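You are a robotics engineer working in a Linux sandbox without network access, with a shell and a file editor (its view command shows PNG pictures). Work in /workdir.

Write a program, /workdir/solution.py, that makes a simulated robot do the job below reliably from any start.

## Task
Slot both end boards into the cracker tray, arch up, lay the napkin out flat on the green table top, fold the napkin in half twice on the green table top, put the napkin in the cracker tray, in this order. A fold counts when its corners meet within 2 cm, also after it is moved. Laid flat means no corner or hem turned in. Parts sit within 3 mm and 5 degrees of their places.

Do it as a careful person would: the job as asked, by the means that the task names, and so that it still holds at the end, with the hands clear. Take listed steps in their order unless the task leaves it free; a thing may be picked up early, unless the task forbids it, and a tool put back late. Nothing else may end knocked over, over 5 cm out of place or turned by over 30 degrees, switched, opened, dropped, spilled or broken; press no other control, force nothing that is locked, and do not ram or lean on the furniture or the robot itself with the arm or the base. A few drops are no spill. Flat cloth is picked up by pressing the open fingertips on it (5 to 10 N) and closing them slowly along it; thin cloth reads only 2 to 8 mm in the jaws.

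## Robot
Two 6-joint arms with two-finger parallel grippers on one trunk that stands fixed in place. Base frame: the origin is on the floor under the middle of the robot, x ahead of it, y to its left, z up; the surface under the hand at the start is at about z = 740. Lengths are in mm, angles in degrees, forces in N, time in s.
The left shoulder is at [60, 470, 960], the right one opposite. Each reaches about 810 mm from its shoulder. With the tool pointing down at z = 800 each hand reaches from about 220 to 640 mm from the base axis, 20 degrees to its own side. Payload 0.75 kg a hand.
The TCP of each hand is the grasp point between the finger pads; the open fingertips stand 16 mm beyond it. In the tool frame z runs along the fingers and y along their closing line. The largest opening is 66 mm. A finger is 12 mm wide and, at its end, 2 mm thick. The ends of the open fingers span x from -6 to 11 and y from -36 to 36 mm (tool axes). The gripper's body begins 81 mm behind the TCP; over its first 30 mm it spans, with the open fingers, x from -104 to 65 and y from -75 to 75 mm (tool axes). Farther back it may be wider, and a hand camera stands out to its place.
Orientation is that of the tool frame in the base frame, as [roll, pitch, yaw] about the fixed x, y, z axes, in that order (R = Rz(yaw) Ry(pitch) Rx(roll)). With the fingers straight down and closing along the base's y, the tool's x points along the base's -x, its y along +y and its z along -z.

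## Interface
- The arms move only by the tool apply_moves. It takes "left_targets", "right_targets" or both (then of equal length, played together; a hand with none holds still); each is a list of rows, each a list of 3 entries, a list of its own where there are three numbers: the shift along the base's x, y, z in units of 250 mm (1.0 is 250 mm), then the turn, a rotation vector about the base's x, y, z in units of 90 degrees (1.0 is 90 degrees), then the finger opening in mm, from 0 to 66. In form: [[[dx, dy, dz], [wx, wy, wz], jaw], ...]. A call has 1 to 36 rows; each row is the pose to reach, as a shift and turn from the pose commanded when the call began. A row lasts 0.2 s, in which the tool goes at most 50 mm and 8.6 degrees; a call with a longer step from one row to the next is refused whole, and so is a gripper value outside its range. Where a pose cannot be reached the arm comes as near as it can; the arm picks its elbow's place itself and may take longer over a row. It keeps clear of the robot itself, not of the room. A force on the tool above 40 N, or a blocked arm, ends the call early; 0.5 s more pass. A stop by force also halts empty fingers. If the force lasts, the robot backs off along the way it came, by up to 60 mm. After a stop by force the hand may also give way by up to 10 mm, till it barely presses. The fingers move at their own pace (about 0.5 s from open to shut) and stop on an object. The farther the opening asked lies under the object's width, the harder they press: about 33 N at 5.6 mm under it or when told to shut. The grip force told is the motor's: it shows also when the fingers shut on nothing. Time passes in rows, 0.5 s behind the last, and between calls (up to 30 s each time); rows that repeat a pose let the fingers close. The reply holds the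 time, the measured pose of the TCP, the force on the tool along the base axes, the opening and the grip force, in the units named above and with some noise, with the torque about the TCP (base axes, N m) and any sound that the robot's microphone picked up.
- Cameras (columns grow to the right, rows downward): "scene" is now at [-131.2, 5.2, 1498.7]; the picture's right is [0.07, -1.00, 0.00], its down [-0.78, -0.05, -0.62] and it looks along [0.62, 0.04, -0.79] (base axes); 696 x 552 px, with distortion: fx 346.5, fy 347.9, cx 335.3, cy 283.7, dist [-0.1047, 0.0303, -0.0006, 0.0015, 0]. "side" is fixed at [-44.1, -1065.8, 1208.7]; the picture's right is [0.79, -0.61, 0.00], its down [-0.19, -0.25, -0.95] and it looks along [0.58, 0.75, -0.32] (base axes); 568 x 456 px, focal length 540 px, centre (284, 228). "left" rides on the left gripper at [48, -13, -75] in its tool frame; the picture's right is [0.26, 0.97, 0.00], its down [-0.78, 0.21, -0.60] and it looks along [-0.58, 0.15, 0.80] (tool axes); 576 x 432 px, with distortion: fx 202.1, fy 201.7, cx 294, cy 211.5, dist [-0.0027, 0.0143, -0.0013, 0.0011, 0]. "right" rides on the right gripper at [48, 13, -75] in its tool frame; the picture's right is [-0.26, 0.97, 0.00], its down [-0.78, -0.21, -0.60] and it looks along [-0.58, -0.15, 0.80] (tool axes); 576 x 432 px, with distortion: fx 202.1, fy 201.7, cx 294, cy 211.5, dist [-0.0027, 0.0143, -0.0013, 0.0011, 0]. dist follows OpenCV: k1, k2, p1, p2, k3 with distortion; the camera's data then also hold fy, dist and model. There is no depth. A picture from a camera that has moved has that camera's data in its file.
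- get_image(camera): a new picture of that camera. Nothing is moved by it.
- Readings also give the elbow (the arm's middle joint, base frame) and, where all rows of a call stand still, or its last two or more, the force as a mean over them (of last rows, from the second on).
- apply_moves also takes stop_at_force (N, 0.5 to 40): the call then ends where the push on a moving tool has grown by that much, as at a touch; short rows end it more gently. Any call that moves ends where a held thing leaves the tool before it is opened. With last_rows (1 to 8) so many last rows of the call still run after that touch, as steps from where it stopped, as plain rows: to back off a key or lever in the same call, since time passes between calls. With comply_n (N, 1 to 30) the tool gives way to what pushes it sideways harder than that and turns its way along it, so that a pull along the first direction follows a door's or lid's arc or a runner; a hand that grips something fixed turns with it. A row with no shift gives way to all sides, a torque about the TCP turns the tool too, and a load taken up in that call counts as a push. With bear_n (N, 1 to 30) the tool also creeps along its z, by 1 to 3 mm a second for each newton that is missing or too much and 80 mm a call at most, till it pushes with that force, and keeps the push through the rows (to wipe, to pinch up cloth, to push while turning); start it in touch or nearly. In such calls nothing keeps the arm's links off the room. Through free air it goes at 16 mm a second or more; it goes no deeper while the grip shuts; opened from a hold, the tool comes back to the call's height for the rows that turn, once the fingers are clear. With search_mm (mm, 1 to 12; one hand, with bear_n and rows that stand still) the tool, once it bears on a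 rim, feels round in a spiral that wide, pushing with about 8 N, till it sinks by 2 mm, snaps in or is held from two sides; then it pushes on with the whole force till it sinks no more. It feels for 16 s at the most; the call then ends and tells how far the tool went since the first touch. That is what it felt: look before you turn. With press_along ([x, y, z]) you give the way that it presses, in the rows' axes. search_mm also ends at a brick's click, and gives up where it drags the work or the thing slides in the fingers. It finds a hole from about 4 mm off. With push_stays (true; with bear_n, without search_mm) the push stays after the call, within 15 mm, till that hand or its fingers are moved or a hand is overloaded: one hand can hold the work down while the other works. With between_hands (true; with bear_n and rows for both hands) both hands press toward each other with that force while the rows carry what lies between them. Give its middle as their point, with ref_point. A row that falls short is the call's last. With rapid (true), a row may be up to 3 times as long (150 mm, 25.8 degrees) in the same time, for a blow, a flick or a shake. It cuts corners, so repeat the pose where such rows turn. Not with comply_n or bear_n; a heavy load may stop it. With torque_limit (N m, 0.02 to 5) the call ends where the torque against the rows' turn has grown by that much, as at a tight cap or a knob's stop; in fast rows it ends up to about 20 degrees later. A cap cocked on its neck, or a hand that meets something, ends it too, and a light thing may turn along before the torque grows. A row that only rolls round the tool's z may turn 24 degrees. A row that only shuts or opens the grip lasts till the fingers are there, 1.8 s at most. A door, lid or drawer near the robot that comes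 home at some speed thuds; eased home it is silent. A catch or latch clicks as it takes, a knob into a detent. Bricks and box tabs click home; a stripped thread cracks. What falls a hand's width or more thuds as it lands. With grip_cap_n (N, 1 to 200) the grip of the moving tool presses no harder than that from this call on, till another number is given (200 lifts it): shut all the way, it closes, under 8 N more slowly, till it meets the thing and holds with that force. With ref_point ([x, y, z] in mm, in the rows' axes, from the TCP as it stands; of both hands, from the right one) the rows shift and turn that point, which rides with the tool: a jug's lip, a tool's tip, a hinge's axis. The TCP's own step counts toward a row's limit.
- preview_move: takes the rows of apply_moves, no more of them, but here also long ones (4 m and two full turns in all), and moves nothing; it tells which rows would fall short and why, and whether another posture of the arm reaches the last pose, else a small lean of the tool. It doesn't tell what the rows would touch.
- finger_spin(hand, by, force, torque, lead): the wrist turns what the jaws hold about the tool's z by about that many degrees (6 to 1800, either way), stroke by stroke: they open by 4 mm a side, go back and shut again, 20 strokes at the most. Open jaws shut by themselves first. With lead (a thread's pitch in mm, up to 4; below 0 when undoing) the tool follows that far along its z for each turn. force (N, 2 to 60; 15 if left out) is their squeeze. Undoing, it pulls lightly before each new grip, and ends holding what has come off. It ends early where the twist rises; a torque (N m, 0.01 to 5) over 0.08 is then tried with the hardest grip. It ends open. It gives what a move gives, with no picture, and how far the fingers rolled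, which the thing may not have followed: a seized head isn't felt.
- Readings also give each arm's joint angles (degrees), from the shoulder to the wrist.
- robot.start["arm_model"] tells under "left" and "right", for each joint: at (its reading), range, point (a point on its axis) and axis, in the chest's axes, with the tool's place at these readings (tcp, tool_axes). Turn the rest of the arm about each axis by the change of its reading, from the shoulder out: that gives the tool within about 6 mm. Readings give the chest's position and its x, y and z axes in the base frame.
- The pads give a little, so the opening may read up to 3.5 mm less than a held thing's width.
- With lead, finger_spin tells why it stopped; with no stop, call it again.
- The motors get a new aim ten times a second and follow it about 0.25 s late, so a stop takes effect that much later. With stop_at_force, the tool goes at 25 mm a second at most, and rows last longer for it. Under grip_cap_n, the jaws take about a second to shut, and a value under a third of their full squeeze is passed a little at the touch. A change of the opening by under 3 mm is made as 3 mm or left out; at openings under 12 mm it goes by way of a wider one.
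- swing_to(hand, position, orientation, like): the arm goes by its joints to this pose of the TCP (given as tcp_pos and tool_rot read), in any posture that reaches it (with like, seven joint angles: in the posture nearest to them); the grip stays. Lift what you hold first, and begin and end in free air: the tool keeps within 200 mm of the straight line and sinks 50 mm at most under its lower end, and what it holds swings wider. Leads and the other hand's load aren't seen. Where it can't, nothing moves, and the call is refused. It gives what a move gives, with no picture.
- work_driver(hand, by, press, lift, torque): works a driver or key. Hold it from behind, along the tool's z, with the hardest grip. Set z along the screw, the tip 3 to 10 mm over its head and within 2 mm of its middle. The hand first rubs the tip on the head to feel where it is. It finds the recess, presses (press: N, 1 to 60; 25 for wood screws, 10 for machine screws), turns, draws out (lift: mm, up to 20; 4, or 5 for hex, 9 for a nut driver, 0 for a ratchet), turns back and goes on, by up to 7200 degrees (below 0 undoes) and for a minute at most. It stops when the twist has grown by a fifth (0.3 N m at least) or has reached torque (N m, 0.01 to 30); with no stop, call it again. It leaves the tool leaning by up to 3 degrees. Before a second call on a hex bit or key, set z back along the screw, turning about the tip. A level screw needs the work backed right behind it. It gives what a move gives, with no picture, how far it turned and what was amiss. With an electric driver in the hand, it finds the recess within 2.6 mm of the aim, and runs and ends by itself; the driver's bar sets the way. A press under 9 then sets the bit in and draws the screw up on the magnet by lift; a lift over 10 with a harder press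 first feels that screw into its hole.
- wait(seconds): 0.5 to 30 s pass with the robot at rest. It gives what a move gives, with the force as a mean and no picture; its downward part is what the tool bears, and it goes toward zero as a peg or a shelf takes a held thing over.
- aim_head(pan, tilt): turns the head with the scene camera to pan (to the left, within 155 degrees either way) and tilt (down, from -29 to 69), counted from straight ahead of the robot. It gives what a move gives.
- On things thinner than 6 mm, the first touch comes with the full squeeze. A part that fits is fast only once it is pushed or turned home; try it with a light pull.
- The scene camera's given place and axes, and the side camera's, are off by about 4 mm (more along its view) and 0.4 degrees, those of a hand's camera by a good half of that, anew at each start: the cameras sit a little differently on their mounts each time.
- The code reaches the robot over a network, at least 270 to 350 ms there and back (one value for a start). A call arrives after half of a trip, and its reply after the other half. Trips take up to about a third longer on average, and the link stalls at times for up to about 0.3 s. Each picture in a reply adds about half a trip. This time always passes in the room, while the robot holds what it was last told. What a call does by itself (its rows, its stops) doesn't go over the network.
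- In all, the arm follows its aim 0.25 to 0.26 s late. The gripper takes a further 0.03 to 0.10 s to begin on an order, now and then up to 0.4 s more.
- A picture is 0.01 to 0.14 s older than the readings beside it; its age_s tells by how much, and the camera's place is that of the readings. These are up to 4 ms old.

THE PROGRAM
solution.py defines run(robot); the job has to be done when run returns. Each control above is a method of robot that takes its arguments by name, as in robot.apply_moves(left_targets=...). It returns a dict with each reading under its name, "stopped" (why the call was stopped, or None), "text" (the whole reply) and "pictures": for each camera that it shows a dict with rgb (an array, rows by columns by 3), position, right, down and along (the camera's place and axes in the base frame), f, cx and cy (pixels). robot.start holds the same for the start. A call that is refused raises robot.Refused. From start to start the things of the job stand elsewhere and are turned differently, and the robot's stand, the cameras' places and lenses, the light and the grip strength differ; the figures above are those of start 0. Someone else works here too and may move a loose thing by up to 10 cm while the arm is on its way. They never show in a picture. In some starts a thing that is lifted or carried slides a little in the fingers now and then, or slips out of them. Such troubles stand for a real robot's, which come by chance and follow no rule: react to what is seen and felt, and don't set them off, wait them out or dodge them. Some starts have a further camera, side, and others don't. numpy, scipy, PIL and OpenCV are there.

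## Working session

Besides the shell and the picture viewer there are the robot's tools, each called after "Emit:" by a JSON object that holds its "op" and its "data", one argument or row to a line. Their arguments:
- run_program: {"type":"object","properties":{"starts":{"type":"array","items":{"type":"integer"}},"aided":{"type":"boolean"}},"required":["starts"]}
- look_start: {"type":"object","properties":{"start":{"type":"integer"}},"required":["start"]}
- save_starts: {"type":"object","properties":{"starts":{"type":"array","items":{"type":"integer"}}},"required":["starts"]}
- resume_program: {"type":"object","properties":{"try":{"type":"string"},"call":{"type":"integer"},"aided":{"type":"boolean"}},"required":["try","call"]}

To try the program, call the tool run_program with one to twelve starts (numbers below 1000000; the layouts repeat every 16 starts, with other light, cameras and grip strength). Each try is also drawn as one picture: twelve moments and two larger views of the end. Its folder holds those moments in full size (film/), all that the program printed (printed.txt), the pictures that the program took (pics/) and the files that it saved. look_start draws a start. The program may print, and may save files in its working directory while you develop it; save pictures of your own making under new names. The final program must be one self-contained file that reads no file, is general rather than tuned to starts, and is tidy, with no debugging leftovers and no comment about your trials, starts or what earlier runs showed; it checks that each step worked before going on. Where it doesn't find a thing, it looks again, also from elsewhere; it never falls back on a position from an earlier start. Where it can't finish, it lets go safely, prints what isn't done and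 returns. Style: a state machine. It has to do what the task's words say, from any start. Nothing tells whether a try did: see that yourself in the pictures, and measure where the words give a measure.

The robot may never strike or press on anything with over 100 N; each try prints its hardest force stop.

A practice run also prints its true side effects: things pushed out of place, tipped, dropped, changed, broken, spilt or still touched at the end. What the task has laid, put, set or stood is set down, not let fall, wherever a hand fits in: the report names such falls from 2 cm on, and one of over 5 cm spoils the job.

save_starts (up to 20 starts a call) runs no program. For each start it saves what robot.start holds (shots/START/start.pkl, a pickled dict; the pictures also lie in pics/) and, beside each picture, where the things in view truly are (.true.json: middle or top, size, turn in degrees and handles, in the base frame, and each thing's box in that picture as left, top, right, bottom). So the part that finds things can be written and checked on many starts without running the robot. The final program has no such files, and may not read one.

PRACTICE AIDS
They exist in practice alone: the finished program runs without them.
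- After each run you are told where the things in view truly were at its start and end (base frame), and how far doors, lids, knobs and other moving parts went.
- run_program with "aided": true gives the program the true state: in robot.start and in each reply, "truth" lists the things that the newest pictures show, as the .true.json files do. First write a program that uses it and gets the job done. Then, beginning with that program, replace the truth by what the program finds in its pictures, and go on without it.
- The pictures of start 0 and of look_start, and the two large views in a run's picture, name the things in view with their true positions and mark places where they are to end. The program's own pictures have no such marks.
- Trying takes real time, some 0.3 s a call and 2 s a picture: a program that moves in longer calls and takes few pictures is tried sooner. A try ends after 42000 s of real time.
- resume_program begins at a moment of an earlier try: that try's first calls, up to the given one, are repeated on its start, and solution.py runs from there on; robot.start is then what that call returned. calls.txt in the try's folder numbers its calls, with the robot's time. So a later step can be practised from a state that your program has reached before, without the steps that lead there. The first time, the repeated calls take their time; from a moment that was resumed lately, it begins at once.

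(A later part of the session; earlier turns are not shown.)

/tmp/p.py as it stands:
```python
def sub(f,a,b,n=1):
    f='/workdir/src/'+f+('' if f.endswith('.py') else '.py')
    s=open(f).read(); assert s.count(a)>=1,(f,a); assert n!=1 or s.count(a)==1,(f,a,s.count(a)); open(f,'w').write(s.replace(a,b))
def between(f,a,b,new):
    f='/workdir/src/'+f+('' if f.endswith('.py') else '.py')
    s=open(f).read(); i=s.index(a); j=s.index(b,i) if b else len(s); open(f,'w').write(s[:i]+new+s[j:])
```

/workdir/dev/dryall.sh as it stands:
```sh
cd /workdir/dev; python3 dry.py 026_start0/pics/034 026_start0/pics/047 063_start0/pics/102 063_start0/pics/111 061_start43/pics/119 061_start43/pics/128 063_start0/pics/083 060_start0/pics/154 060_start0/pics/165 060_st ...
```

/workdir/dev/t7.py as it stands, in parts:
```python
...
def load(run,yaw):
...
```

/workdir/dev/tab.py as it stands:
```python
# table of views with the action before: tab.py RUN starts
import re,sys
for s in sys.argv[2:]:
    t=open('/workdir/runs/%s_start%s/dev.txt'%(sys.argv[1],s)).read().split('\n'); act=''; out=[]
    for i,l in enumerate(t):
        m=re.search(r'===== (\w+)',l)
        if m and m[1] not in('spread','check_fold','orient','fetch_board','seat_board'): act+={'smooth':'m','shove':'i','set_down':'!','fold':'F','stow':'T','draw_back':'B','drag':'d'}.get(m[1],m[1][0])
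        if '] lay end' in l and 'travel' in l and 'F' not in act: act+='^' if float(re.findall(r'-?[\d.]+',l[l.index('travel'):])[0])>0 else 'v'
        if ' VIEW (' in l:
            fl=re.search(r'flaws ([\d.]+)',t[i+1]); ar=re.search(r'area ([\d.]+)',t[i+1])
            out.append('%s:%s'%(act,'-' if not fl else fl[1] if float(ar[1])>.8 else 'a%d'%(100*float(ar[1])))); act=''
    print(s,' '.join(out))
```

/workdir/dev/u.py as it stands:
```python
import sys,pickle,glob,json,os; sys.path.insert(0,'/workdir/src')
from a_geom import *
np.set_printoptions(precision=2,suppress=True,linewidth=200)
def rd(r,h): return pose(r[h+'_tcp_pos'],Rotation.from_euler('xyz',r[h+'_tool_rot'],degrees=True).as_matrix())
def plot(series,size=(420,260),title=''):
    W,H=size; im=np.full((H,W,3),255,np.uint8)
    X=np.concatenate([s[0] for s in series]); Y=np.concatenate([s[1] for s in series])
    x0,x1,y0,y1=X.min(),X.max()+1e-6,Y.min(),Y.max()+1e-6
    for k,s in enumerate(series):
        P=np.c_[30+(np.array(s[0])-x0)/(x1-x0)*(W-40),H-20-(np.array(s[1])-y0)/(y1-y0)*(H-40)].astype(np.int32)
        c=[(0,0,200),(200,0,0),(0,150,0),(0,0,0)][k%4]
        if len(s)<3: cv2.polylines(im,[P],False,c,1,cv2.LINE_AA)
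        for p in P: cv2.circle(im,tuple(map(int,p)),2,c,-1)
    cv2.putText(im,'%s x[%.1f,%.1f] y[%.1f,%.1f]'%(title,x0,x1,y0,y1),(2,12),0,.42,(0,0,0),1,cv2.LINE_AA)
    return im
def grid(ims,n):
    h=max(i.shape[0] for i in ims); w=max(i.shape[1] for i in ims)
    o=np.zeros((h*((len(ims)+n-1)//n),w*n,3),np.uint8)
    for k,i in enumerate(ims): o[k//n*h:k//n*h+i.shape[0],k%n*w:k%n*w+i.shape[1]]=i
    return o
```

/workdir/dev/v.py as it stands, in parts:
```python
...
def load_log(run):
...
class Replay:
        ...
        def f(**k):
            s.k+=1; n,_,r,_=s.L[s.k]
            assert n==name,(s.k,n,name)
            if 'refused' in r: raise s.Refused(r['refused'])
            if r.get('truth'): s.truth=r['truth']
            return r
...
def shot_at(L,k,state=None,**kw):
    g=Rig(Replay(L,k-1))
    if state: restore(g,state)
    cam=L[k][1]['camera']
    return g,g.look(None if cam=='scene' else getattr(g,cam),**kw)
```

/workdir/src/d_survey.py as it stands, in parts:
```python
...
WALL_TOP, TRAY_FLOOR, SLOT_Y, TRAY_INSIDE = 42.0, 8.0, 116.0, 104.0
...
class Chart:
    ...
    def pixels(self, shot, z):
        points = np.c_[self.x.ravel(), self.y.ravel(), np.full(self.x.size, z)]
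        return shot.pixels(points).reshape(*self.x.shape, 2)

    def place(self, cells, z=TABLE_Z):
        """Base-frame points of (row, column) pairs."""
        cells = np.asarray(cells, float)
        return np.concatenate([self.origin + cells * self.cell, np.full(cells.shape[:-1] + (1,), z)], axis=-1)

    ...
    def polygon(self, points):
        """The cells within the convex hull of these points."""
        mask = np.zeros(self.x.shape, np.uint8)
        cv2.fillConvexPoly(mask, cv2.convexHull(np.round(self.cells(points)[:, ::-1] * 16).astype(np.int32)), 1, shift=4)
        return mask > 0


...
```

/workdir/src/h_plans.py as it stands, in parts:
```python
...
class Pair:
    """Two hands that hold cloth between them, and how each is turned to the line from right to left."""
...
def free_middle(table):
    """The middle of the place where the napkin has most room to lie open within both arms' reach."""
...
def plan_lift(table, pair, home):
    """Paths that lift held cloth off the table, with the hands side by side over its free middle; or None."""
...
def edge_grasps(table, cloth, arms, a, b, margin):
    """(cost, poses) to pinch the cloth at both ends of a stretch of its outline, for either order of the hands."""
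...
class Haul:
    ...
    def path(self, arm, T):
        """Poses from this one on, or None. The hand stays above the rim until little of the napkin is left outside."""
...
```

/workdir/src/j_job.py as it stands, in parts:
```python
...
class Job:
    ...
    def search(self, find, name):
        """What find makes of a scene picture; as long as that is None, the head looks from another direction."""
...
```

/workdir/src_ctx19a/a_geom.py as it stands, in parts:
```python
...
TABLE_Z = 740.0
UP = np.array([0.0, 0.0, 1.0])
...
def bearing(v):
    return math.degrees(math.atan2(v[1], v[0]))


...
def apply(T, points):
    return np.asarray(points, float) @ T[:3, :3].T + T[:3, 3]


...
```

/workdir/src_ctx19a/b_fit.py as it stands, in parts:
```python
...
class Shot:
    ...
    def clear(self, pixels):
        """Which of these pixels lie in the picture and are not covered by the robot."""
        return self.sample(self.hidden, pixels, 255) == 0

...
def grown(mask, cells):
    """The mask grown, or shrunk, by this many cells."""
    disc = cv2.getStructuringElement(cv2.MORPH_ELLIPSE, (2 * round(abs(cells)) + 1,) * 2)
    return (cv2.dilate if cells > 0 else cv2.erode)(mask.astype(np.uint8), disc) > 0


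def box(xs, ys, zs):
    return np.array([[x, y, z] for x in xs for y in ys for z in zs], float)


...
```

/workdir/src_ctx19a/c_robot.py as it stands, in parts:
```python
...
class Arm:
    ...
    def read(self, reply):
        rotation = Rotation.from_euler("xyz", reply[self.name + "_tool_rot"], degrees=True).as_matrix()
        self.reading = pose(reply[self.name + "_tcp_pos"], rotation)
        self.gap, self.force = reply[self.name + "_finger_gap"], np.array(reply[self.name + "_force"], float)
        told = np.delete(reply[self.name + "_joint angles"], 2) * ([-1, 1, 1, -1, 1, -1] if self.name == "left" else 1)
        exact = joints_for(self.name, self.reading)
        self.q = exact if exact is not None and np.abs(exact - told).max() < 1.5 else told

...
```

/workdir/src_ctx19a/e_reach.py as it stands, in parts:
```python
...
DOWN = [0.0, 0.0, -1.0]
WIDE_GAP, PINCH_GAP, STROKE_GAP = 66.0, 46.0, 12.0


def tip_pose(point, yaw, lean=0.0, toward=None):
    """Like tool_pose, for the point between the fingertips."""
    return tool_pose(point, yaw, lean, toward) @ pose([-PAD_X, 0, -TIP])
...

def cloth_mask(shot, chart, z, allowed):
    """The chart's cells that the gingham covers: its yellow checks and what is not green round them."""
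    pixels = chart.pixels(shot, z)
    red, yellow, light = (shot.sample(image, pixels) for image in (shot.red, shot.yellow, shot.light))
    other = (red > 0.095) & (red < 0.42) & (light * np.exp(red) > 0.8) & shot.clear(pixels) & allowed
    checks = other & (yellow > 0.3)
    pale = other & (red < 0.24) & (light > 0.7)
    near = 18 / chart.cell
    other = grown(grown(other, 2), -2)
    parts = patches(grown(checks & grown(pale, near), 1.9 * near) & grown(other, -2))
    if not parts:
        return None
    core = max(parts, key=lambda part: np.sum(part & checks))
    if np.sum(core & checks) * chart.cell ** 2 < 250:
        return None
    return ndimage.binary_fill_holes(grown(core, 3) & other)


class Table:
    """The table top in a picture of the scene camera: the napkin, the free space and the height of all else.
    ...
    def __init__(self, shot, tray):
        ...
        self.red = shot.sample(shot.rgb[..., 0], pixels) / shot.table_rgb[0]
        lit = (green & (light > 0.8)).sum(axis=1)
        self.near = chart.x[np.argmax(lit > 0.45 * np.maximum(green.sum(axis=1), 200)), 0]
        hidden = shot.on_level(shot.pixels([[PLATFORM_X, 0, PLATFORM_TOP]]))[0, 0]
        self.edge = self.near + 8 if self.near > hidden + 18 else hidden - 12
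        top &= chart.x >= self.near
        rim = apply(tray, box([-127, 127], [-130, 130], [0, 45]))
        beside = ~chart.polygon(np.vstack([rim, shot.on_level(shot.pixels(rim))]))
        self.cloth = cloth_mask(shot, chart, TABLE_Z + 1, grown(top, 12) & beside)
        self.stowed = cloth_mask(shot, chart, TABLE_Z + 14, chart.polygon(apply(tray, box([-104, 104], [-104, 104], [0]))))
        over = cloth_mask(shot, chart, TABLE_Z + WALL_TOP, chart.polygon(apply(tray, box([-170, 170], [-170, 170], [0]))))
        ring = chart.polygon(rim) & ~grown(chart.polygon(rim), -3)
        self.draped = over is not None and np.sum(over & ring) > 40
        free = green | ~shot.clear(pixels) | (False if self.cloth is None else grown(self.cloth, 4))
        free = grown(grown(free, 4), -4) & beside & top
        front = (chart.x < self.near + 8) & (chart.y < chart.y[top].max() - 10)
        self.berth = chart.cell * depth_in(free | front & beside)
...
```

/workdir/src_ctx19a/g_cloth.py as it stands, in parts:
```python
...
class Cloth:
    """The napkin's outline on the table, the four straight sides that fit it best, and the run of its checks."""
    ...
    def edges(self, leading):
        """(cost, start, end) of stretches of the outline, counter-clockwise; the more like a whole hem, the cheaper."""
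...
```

View /workdir/v/a.png

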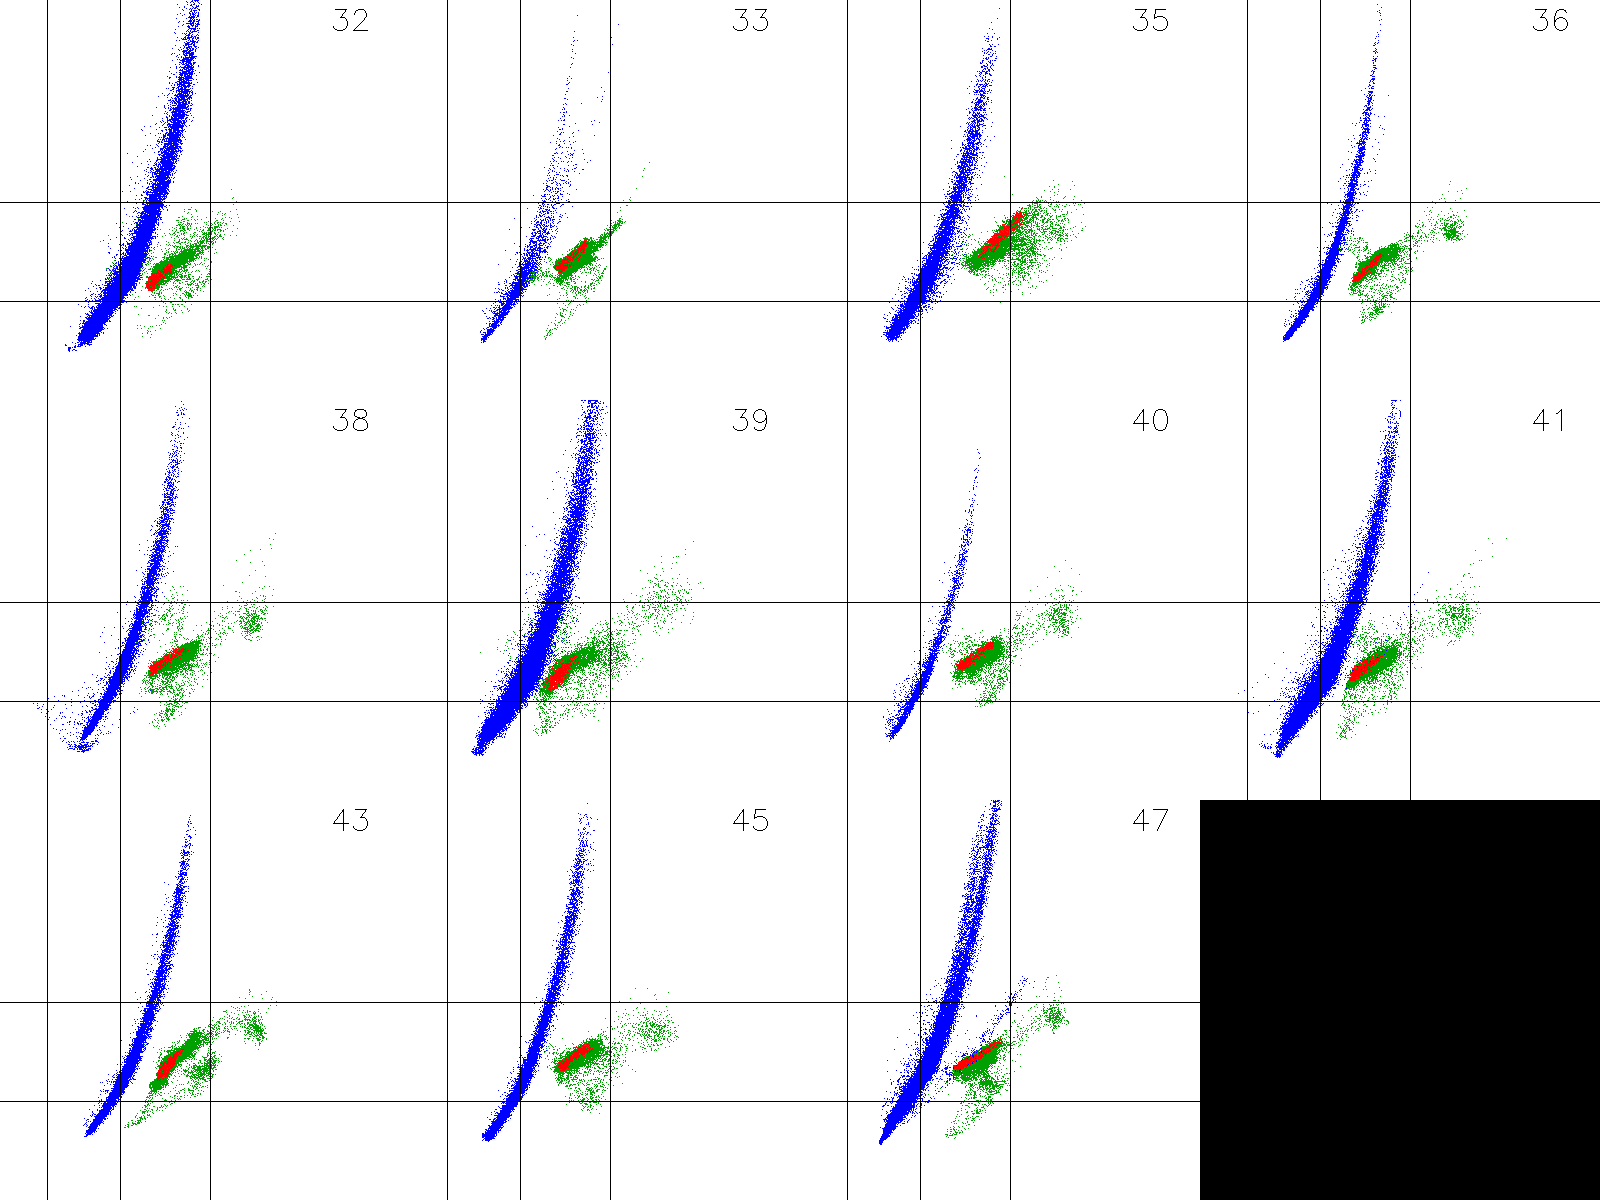

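```bash
cd /workdir; cat > /tmp/ed9.py <<'E'
import sys; sys.path.insert(0,'/workdir/dev')
from p import *
sub('e_reach.py','''    """The chart's cells that the gingham covers: its yellow checks and what is not green round them."""''',
'''    """The chart's cells that the gingham covers: its yellow checks and what is neither green nor wood round them."""''')
sub('e_reach.py','''    other = (red > 0.095) & (red < 0.42) & (light * np.exp(red) > 0.8) & shot.clear(pixels) & allowed
''','''    wood = cv2.GaussianBlur((red - np.interp(yellow, *GINGHAM_COLOURS)).astype(np.float32), (0, 0), 3 / chart.cell) > 0.045
    other = (red > 0.095) & ~wood & (light * np.exp(red) > 0.8) & shot.clear(pixels) & allowed
''')
sub('e_reach.py','''WIDE_GAP, PINCH_GAP, STROKE_GAP = 66.0, 46.0, 12.0
''','''WIDE_GAP, PINCH_GAP, STROKE_GAP = 66.0, 46.0, 12.0

# From the napkin's white checks to its yellow ones: how much yellower, and how much redder, they are than the table.
GINGHAM_COLOURS = ((-0.1, 0.0, 0.1, 0.3, 0.5, 0.9), (0.165, 0.215, 0.255, 0.305, 0.345, 0.385))
''')
E
python3 /tmp/ed9.py; cd dev; cat > t75.py <<'E'
from v import *
ims=[]
for run,k in (('061_start35',321),('061_start45',253),('061_start32',182),('061_start41',234),('061_start43',194),('061_start35',105),('061_start35',121),('061_start39',0)):
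    L=load_log(run); st=sorted(glob.glob('/workdir/runs/%s/state_*.pkl'%run),key=lambda f:int(f[:-4].split('_')[-1]))[-1]
    if not k: k=[k for k,e in enumerate(L) if e[0]=='get_image' and e[1]['camera']=='scene'][-1]
    g,sh=shot_at(L,k,st); tray=pickle.load(open(st,'rb'))['tray']
    T=Table(sh,tray); print(run,k,'draped',T.draped,'stowed',T.stowed is not None and T.stowed.sum()*4,'cloth',T.cloth is not None and T.cloth.sum()*4)
    chart=T.chart; over=cloth_mask(sh, chart, TABLE_Z + WALL_TOP, chart.polygon(apply(tray, box([-170, 170], [-170, 170], [0]))))
    K=3; im=cv2.resize(sh.rgb[:,:,::-1].astype(np.uint8),None,fx=K,fy=K,interpolation=cv2.INTER_CUBIC)
    for m,z,col in ((T.cloth,741,(0,0,255)),(over,782,(255,0,0))):
        if m is not None:
            for c in cv2.findContours(m.astype(np.uint8),cv2.RETR_LIST,cv2.CHAIN_APPROX_NONE)[0]:
                cv2.polylines(im,[((sh.pixels(chart.place(c[:,0,::-1],z))+.5)*K).astype(np.int32)],True,col,1)
    c=(sh.pixels(tray[None,:3,3]+UP*20+([100,150,0] if k<130 else 0))[0]*K).astype(int)
    ims.append(im[c[1]-200:c[1]+200,c[0]-230:c[0]+230])
cv2.imwrite('/workdir/v/a.png',np.vstack([np.hstack(ims[:4]),np.hstack(ims[4:])]))
E
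python3 t75.py
```

```text
061_start35 321 draped True stowed 13624 cloth False
061_start45 253 draped True stowed 21800 cloth False
061_start32 182 draped False stowed 21732 cloth False
061_start41 234 draped False stowed 28796 cloth False
061_start43 194 draped False stowed 27536 cloth False
061_start35 105 draped False stowed False cloth 119208
061_start35 121 draped False stowed False cloth 114672
061_start39 234 draped False stowed False cloth 23412
```

View /workdir/v/a.png

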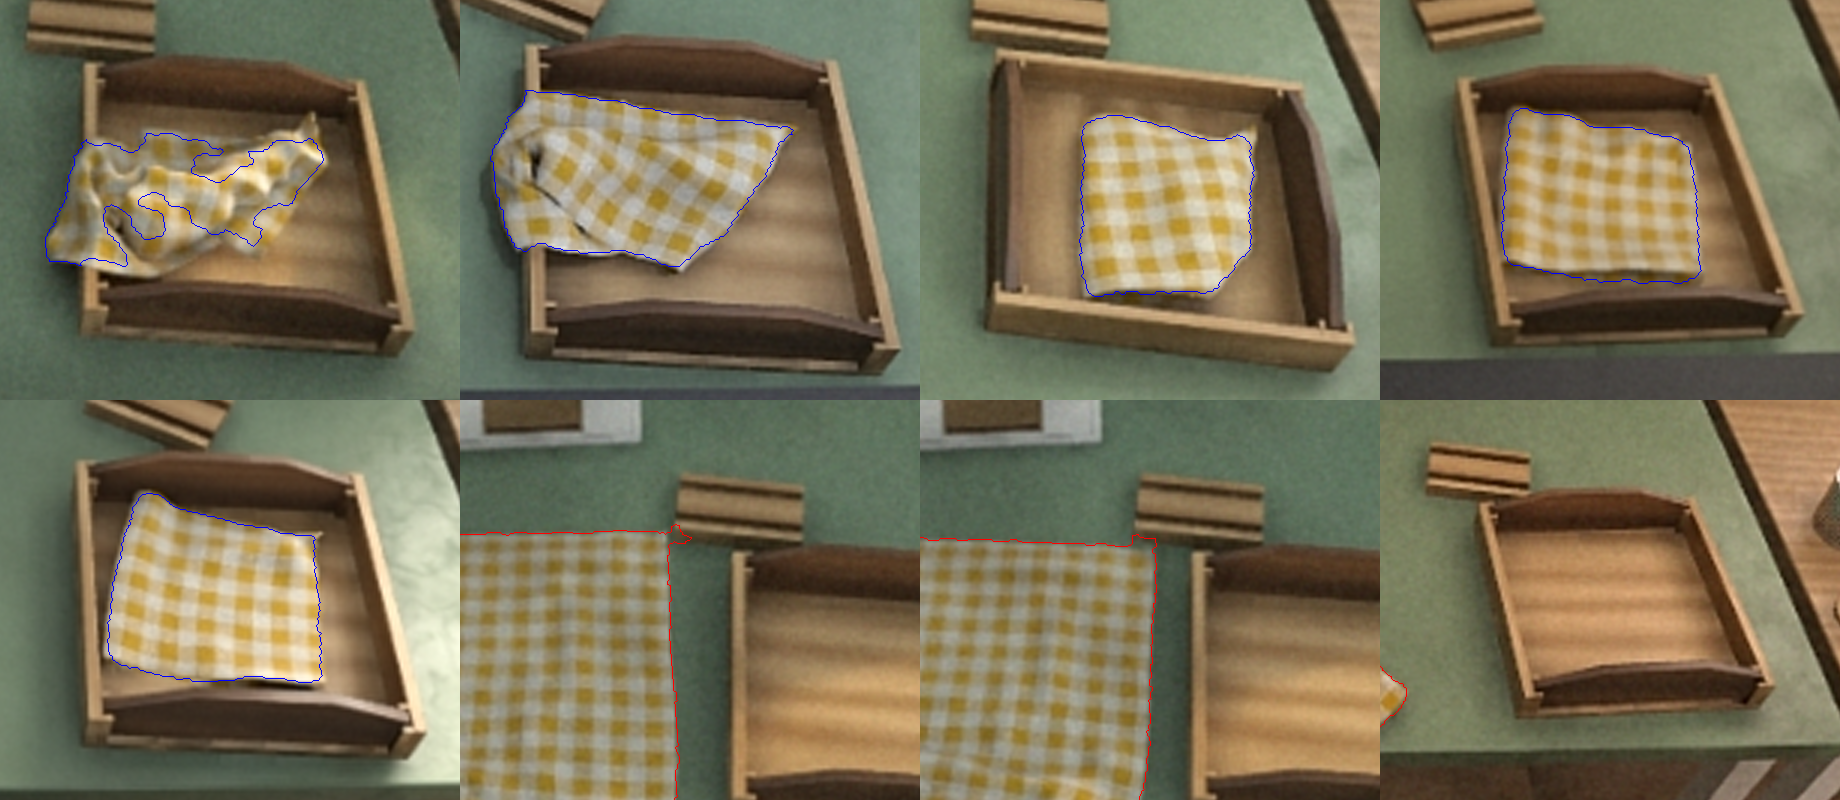

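```bash
cd /workdir; cat > /tmp/ed10.py <<'E'
import sys; sys.path.insert(0,'/workdir/dev')
from p import *
sub('e_reach.py','''def cloth_mask(shot, chart, z, allowed):
    """The chart's cells that the gingham covers: its yellow checks and what is neither green nor wood round them."""''',
'''def cloth_mask(shot, chart, z, allowed, least_wood=0.0):
    """The chart's cells that the gingham covers: its yellow checks and what is neither green nor wood round them.

    Sunlit white checks have the colour of wood, so a patch of that colour may be asked to have a least radius.
    """''')
sub('e_reach.py','''    other = (red > 0.095) & ~wood''','''    wood &= grown(grown(wood & (yellow < 0.33), -least_wood / chart.cell), 1.5 * least_wood / chart.cell)
    other = (red > 0.095) & (red < 0.46) & ~wood''')
sub('e_reach.py','''grown(top, 12) & beside)''','''grown(top, 12) & beside, 16.0)''')
E
python3 /tmp/ed10.py; cd dev; python3 t75.py; cat sq.py; PX=200 python3 sq.py 061 36
```

```text
061_start35 321 draped True stowed 14868 cloth False
061_start45 253 draped True stowed 21992 cloth False
061_start32 182 draped False stowed 21780 cloth False
061_start41 234 draped False stowed 28960 cloth False
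061_start43 194 draped False stowed 27688 cloth False
061_start35 105 draped False stowed False cloth 119408
061_start35 121 draped False stowed False cloth 115020
061_start39 234 draped False stowed False cloth 23412
# sequence of top-down views with the action that led to each: sq.py RUN start [first last]
from v import *
import sys
run,s=sys.argv[1:3]; a,b=(int(x) for x in (sys.argv[3:5] or (0,9999))); W=int(os.environ.get('W',235)); PX=int(os.environ.get('PX',300)); ims=[]
L=load_log('%s_start%s'%(run,s)); t=open('/workdir/runs/%s_start%s/dev.txt'%(run,s)).read().split('\n')
st=sorted(glob.glob('/workdir/runs/%s_start%s/state_*.pkl'%(run,s)),key=lambda f:int(f[:-4].split('_')[-1]))[-1]
act=''; prev=None
def num(x): return [float(v) for v in re.findall(r'-?[\d.]+',x)]
for i,l in enumerate(t):
    m=re.search(r'===== (\w+)',l)
    if m and m[1] not in('spread','check_fold'): act+=m[1][:2]+' '
    if prev is not None:
        im,px=prev
        if '] take ' in l:
            for p in re.findall(r'[lr] \[([^\]]*)\]',l): cv2.drawMarker(im,px(num(p)),(255,0,255),cv2.MARKER_CROSS,10,2)
        if '] stroke ' in l:
            for p,d in re.findall(r'[lr] \[([^\]]*)\][^\[]*\[([^\]]*)\]',l): cv2.arrowedLine(im,px(num(p)),px(np.add(num(p),num(d))),(255,0,0),2,tipLength=.25)
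    if '] lay end' in l and 'travel' in l: act+=('^' if num(l[l.index('travel'):])[0]>0 else 'v')+('F' if 'FLIP' in l else '')+' '
    if ' VIEW (' in l:
        k=int(l[1:l.index(' ')]); prev=None
        if not a<=k<=b: act=''; continue
        C=np.array([[float(x) for x in m.split(',')] for m in re.findall(r'\(([-\d,]+)\)',l)])
        g,sh=shot_at(L,k,st); m=np.array([x for x in L[k][2]['truth'] if x['name']=='napkin'][0]['centre'][:2])
        u,v=np.meshgrid(np.linspace(W,-W,PX),np.linspace(W,-W,PX),indexing='ij')
        P=np.c_[(m[0]+u).ravel(),(m[1]+v).ravel(),np.full(u.size,743.)]
        im=cv2.remap(sh.rgb,*sh.pixels(P).reshape(PX,PX,2).astype(np.float32).transpose(2,0,1),cv2.INTER_CUBIC)[:,:,::-1].clip(0,255).astype(np.uint8).copy()
        px=lambda c,m=m:(int((W-c[1]+m[1])/2/W*PX),int((W-c[0]+m[0])/2/W*PX))
        for c in C: cv2.circle(im,px(c),3,(0,0,255),-1)
        fl=re.search(r'flaws ([\d.]+)',t[i+1]); 
        cv2.rectangle(im,(0,0),(PX,15),(0,0,0),-1)
        cv2.putText(im,'%s@%d %s f%s o%s t%s'%(s,k,act[-14:],fl and fl[1],re.search(r'open ([\d.]+)',l)[1][1:],re.search(r'top (\d+)',l)[1]),(2,11),0,.4,(255,255,255)); ims.append(im); prev=im,px; act=''
R=1500//PX; ims+=[ims[0]*0]*(-len(ims)%R)
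cv2.imwrite(os.environ.get('O','/workdir/v/a.png'),np.vstack([np.hstack(ims[k:k+R]) for k in range(0,len(ims),R)]))
```

View /workdir/v/a.png

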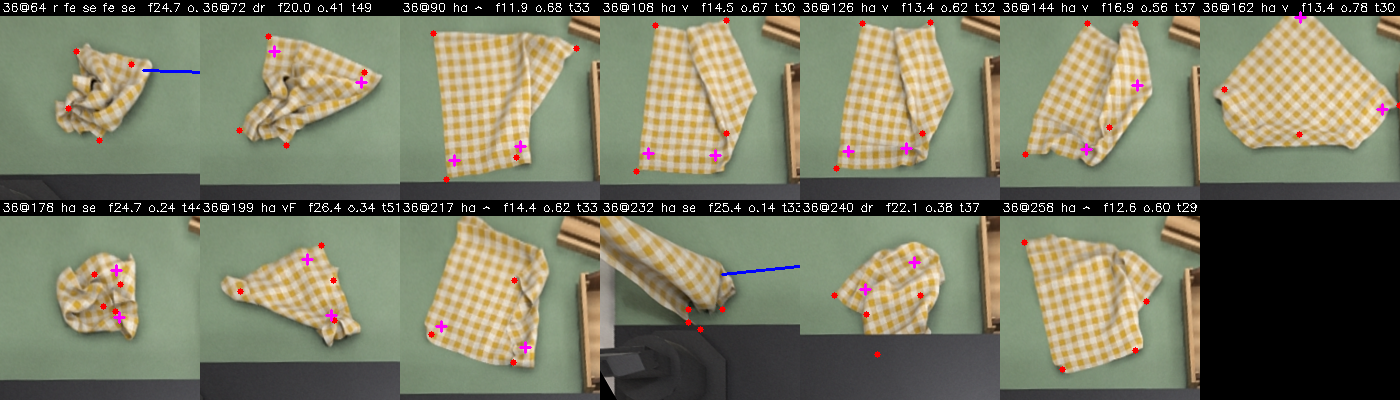

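```bash
cd /workdir; python3 dev/tab.py 061 32 33 35 36 38 39 40 41 43 45 47; cd dev; cat > t77.py <<'E'
from v import *
import sys
for s in sys.argv[2:]:
    run='%s_start%s'%(sys.argv[1],s); L=load_log(run); t=open('/workdir/runs/%s/dev.txt'%run).read().split('\n')
    st=sorted(glob.glob('/workdir/runs/%s/state_*.pkl'%run),key=lambda f:int(f[:-4].split('_')[-1]))[-1]; tray=pickle.load(open(st,'rb'))['tray']
    for i,l in enumerate(t):
        if ' VIEW (' in l and float(re.search(r'open ([\d.]+)',l)[1])<0.86 and any('===== hang' in x for x in t[i:i+5]):
            k=int(l[1:l.index(' ')]); g,sh=shot_at(L,k,st); T=Table(sh,tray); c=Cloth(T); home=free_middle(T); out=[]
            for cost,a,b in c.edges(np.zeros(3))[:8]:
                gr=edge_grasps(T,c,(g.left,g.right),a,b,15); ok=[e for e,p in gr if plan_lift(T,Pair(p),home)]
                out.append('%.1f/%d°/%d%s'%(cost,bearing(np.cross(b-a,UP)),np.linalg.norm(b-a),':%.1f'%min(ok) if ok else ':nolift' if gr else ':no'))
                if ok and len(out)>1: break
            nxt=[x for x in t[i+1:] if ' VIEW (' in x]
            print(s,k,'%.2f'%c.share,'->',re.search(r'open ([\d.]+)',nxt[0])[1] if nxt else '',' '.join(out),flush=True)
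E
(python3 t77.py 061 32 35 36 38 39 > /tmp/o1 & python3 t77.py 061 40 41 43 45 47 > /tmp/o2; wait); cat /tmp/o1 /tmp/o2
```

```text
32 :a28 d:a44 h^:2.6 m:2.3 m:4.2 hv:7.0 h^:0.8 F:a26 a:a26 Ti:-
33 
35 :a30 d:a71 h^:3.5 mhv:16.6 hv:10.8 hv:4.9 m:5.5 h^!:a28 hv:a71 h!:a67 hd:a75 d:a68 h^:3.1 m:2.4 m:3.6 hv:3.1 m:1.3 F:a26 a:a26 a:a25 Ti:-
36 :a26 d:a40 h^:a70 hv:a68 hv:a63 hv:a54 hv:a79 h!:a26 hv:a33 h^:a64 h!:a34 d:a34 h^:a62
38 :a25 d:a37 h!:a38 hv:a53 h^:2.9 m:5.3 hv:4.2 m:3.8 m:3.6 hv!:a66 h^:2.4 m:3.4 m:3.2 m:3.1 hv:3.6 m:2.5 m:4.0 hv:7.0 h^:5.3 hv:7.3
39 :a28 d:a34 hv:a59 h^:1.7 m:1.3 F:a27 :a27 hv:a27 h!:a20 h^:a40 h!:a26 h!:a20 hv:a19
40 :a26 d:a36 h^:a75 hv:7.3 h^:1.1 F:a27 :a27 hv:a28 h^:a32 h^:2.7 m:2.0 m:2.0 mhv:4.2 m:2.4 m:1.5 F:a26 :a26 hv:a24
41 c:a32 d:a65 h^:4.7 m:4.7 m:3.3 m:3.4 hv:5.3 m:4.1 m:1.9 m:16.8 hv:1.1 F:a26 a:a27 Ti:-
43 :a31 d:a74 h^:4.4 m:4.4 m:4.3 hv:3.8 m:3.3 m:3.7 h^:1.0 F:a27 a:a27 Ti:-
45 :a23 d:a68 h^:5.4 m:4.0 m:4.5 hv:4.8 m:4.8 m:5.0 h!:6.2 h^:7.8 hv:1.5 m:1.7 m:1.5 F:a26 a:a28 Ti:-
47 :a26 d:a43 hv:8.0 h^:4.3 mhv:1.9 m:3.0 m:3.6 hv:4.2 mh^:2.7 m:2.6 mhv:1.1 F:a27 :a27 hv:a26 hv:a60
32 73 0.44 -> 0.93 4.7/7°/271:1.9 5.5/2°/188:1.9
35 71 0.71 -> 0.93 2.5/-19°/287:1.6 2.9/72°/264:no 3.4/75°/293:no 5.5/75°/186:no 5.7/78°/215:no 6.8/169°/247:1.2
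35 164 0.28 -> 0.69 5.6/99°/199:0.7 6.4/-92°/278:3.2
35 184 0.71 -> 0.66 2.7/-6°/286:no 3.2/-4°/296:no 3.2/-8°/292:no 3.6/-102°/274:4.5
35 196 0.67 -> 0.72 2.3/-103°/316:nolift 2.6/-4°/296:no 2.8/-105°/334:nolift 3.2/-1°/266:no 5.8/-97°/325:nolift 6.5/-99°/342:nolift 7.1/92°/200:no 7.6/100°/281:no
35 212 0.68 -> 0.91 1.9/-7°/291:1.4 2.6/-6°/260:1.6
36 72 0.40 -> 0.68 4.6/-19°/278:1.6 5.8/-24°/194:1.5
36 90 0.70 -> 0.67 0.6/95°/342:no 3.7/-2°/292:3.6
36 108 0.68 -> 0.62 1.3/82°/342:no 4.3/84°/241:no 5.3/179°/198:0.3
36 126 0.63 -> 0.56 2.2/80°/346:no 5.7/76°/200:no 6.6/-178°/173:0.5
36 144 0.54 -> 0.78 4.0/65°/337:no 4.2/59°/251:no 6.6/69°/237:no 7.3/63°/149:no 8.0/169°/155:0.8
36 162 0.79 -> 0.24 1.6/-46°/311:4.2 2.8/47°/263:no 2.8/-44°/264:3.7
36 178 0.26 -> 0.34 7.0/-83°/160:1.7 7.5/-86°/141:1.8
36 199 0.33 -> 0.62 4.1/20°/250:no 4.6/-65°/223:1.2
36 217 0.64 -> 0.14 2.9/68°/281:no 3.7/71°/246:no 3.8/77°/289:no 4.1/73°/323:no 4.9/166°/250:0.0
36 240 0.34 -> 0.60 7.1/-179°/154:no 7.6/-96°/186:no 7.7/32°/226:1.1
38 73 0.37 -> 0.39 7.3/-142°/236:0.7 7.4/-150°/181:0.6
38 85 0.38 -> 0.54 6.6/-141°/220:1.1 7.6/-134°/270:2.1
38 103 0.53 -> 0.92 1.5/-46°/335:2.9 1.9/-44°/288:1.2
38 180 0.66 -> 0.93 0.4/-2°/341:0.0 2.4/175°/306:0.0
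38 272 0.84 -> 0.83 1.3/0°/322:1.4 1.7/-91°/326:2.0
38 290 0.86 -> 0.81 2.2/-97°/320:1.6 2.4/174°/306:0.0
39 73 0.34 -> 0.58 5.9/-150°/255:1.9 7.9/-158°/164:1.7
39 94 0.59 -> 0.96 3.8/-174°/312:0.5 4.0/17°/292:3.4
39 138 0.27 -> 0.28 4.9/80°/185:2.4 5.0/169°/162:0.6
39 156 0.27 -> 0.19 6.1/-172°/167:0.6 6.2/-166°/146:0.7
39 173 0.20 -> 0.37 7.0/6°/168:0.8 7.4/14°/196:0.9
39 191 0.40 -> 0.27 4.7/-106°/241:4.9 5.1/78°/208:9.8
39 204 0.26 -> 0.19 8.4/-123°/161:4.4 8.8/62°/167:no 9.2/115°/188:1.2
39 216 0.20 -> 0.19 8.0/-161°/187:1.0 8.3/10°/224:0.5
40 73 0.36 -> 0.72 5.0/11°/204:2.0 6.5/19°/260:2.2
40 91 0.75 -> 0.82 1.3/92°/328:no 2.6/-93°/291:1.6
40 112 0.83 -> 0.97 0.6/2°/341:1.0 2.4/-176°/319:0.0
40 146 0.27 -> 0.30 5.2/88°/184:2.6 5.3/178°/163:0.6
40 164 0.29 -> 0.32 7.5/-78°/161:no 7.9/122°/156:1.3
40 182 0.32 -> 0.91 3.1/4°/292:1.5 3.7/1°/281:1.4
40 266 0.26 -> 0.25 5.0/85°/176:3.2 5.1/-179°/159:0.6
41 88 0.65 -> 0.85 3.6/0°/269:1.4 6.0/80°/223:no 6.2/-2°/189:1.3
43 70 0.74 -> 0.93 1.2/63°/336:no 1.3/62°/309:no 3.6/-26°/242:2.5
45 74 0.68 -> 0.84 1.3/80°/319:no 2.8/-7°/265:2.3
45 175 0.85 -> 0.97 1.3/155°/345:0.1 5.1/-12°/315:0.3
47 72 0.43 -> 0.82 5.8/1°/247:no 5.9/99°/215:no 6.3/-3°/190:5.3
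47 90 0.83 -> 0.87 0.6/3°/335:no 4.2/-174°/329:0.0
47 220 0.27 -> 0.27 4.9/89°/177:no 5.7/-4°/151:1.2
47 238 0.26 -> 0.61 6.8/-37°/155:1.3 8.6/170°/151:no 9.3/-51°/213:0.9
```

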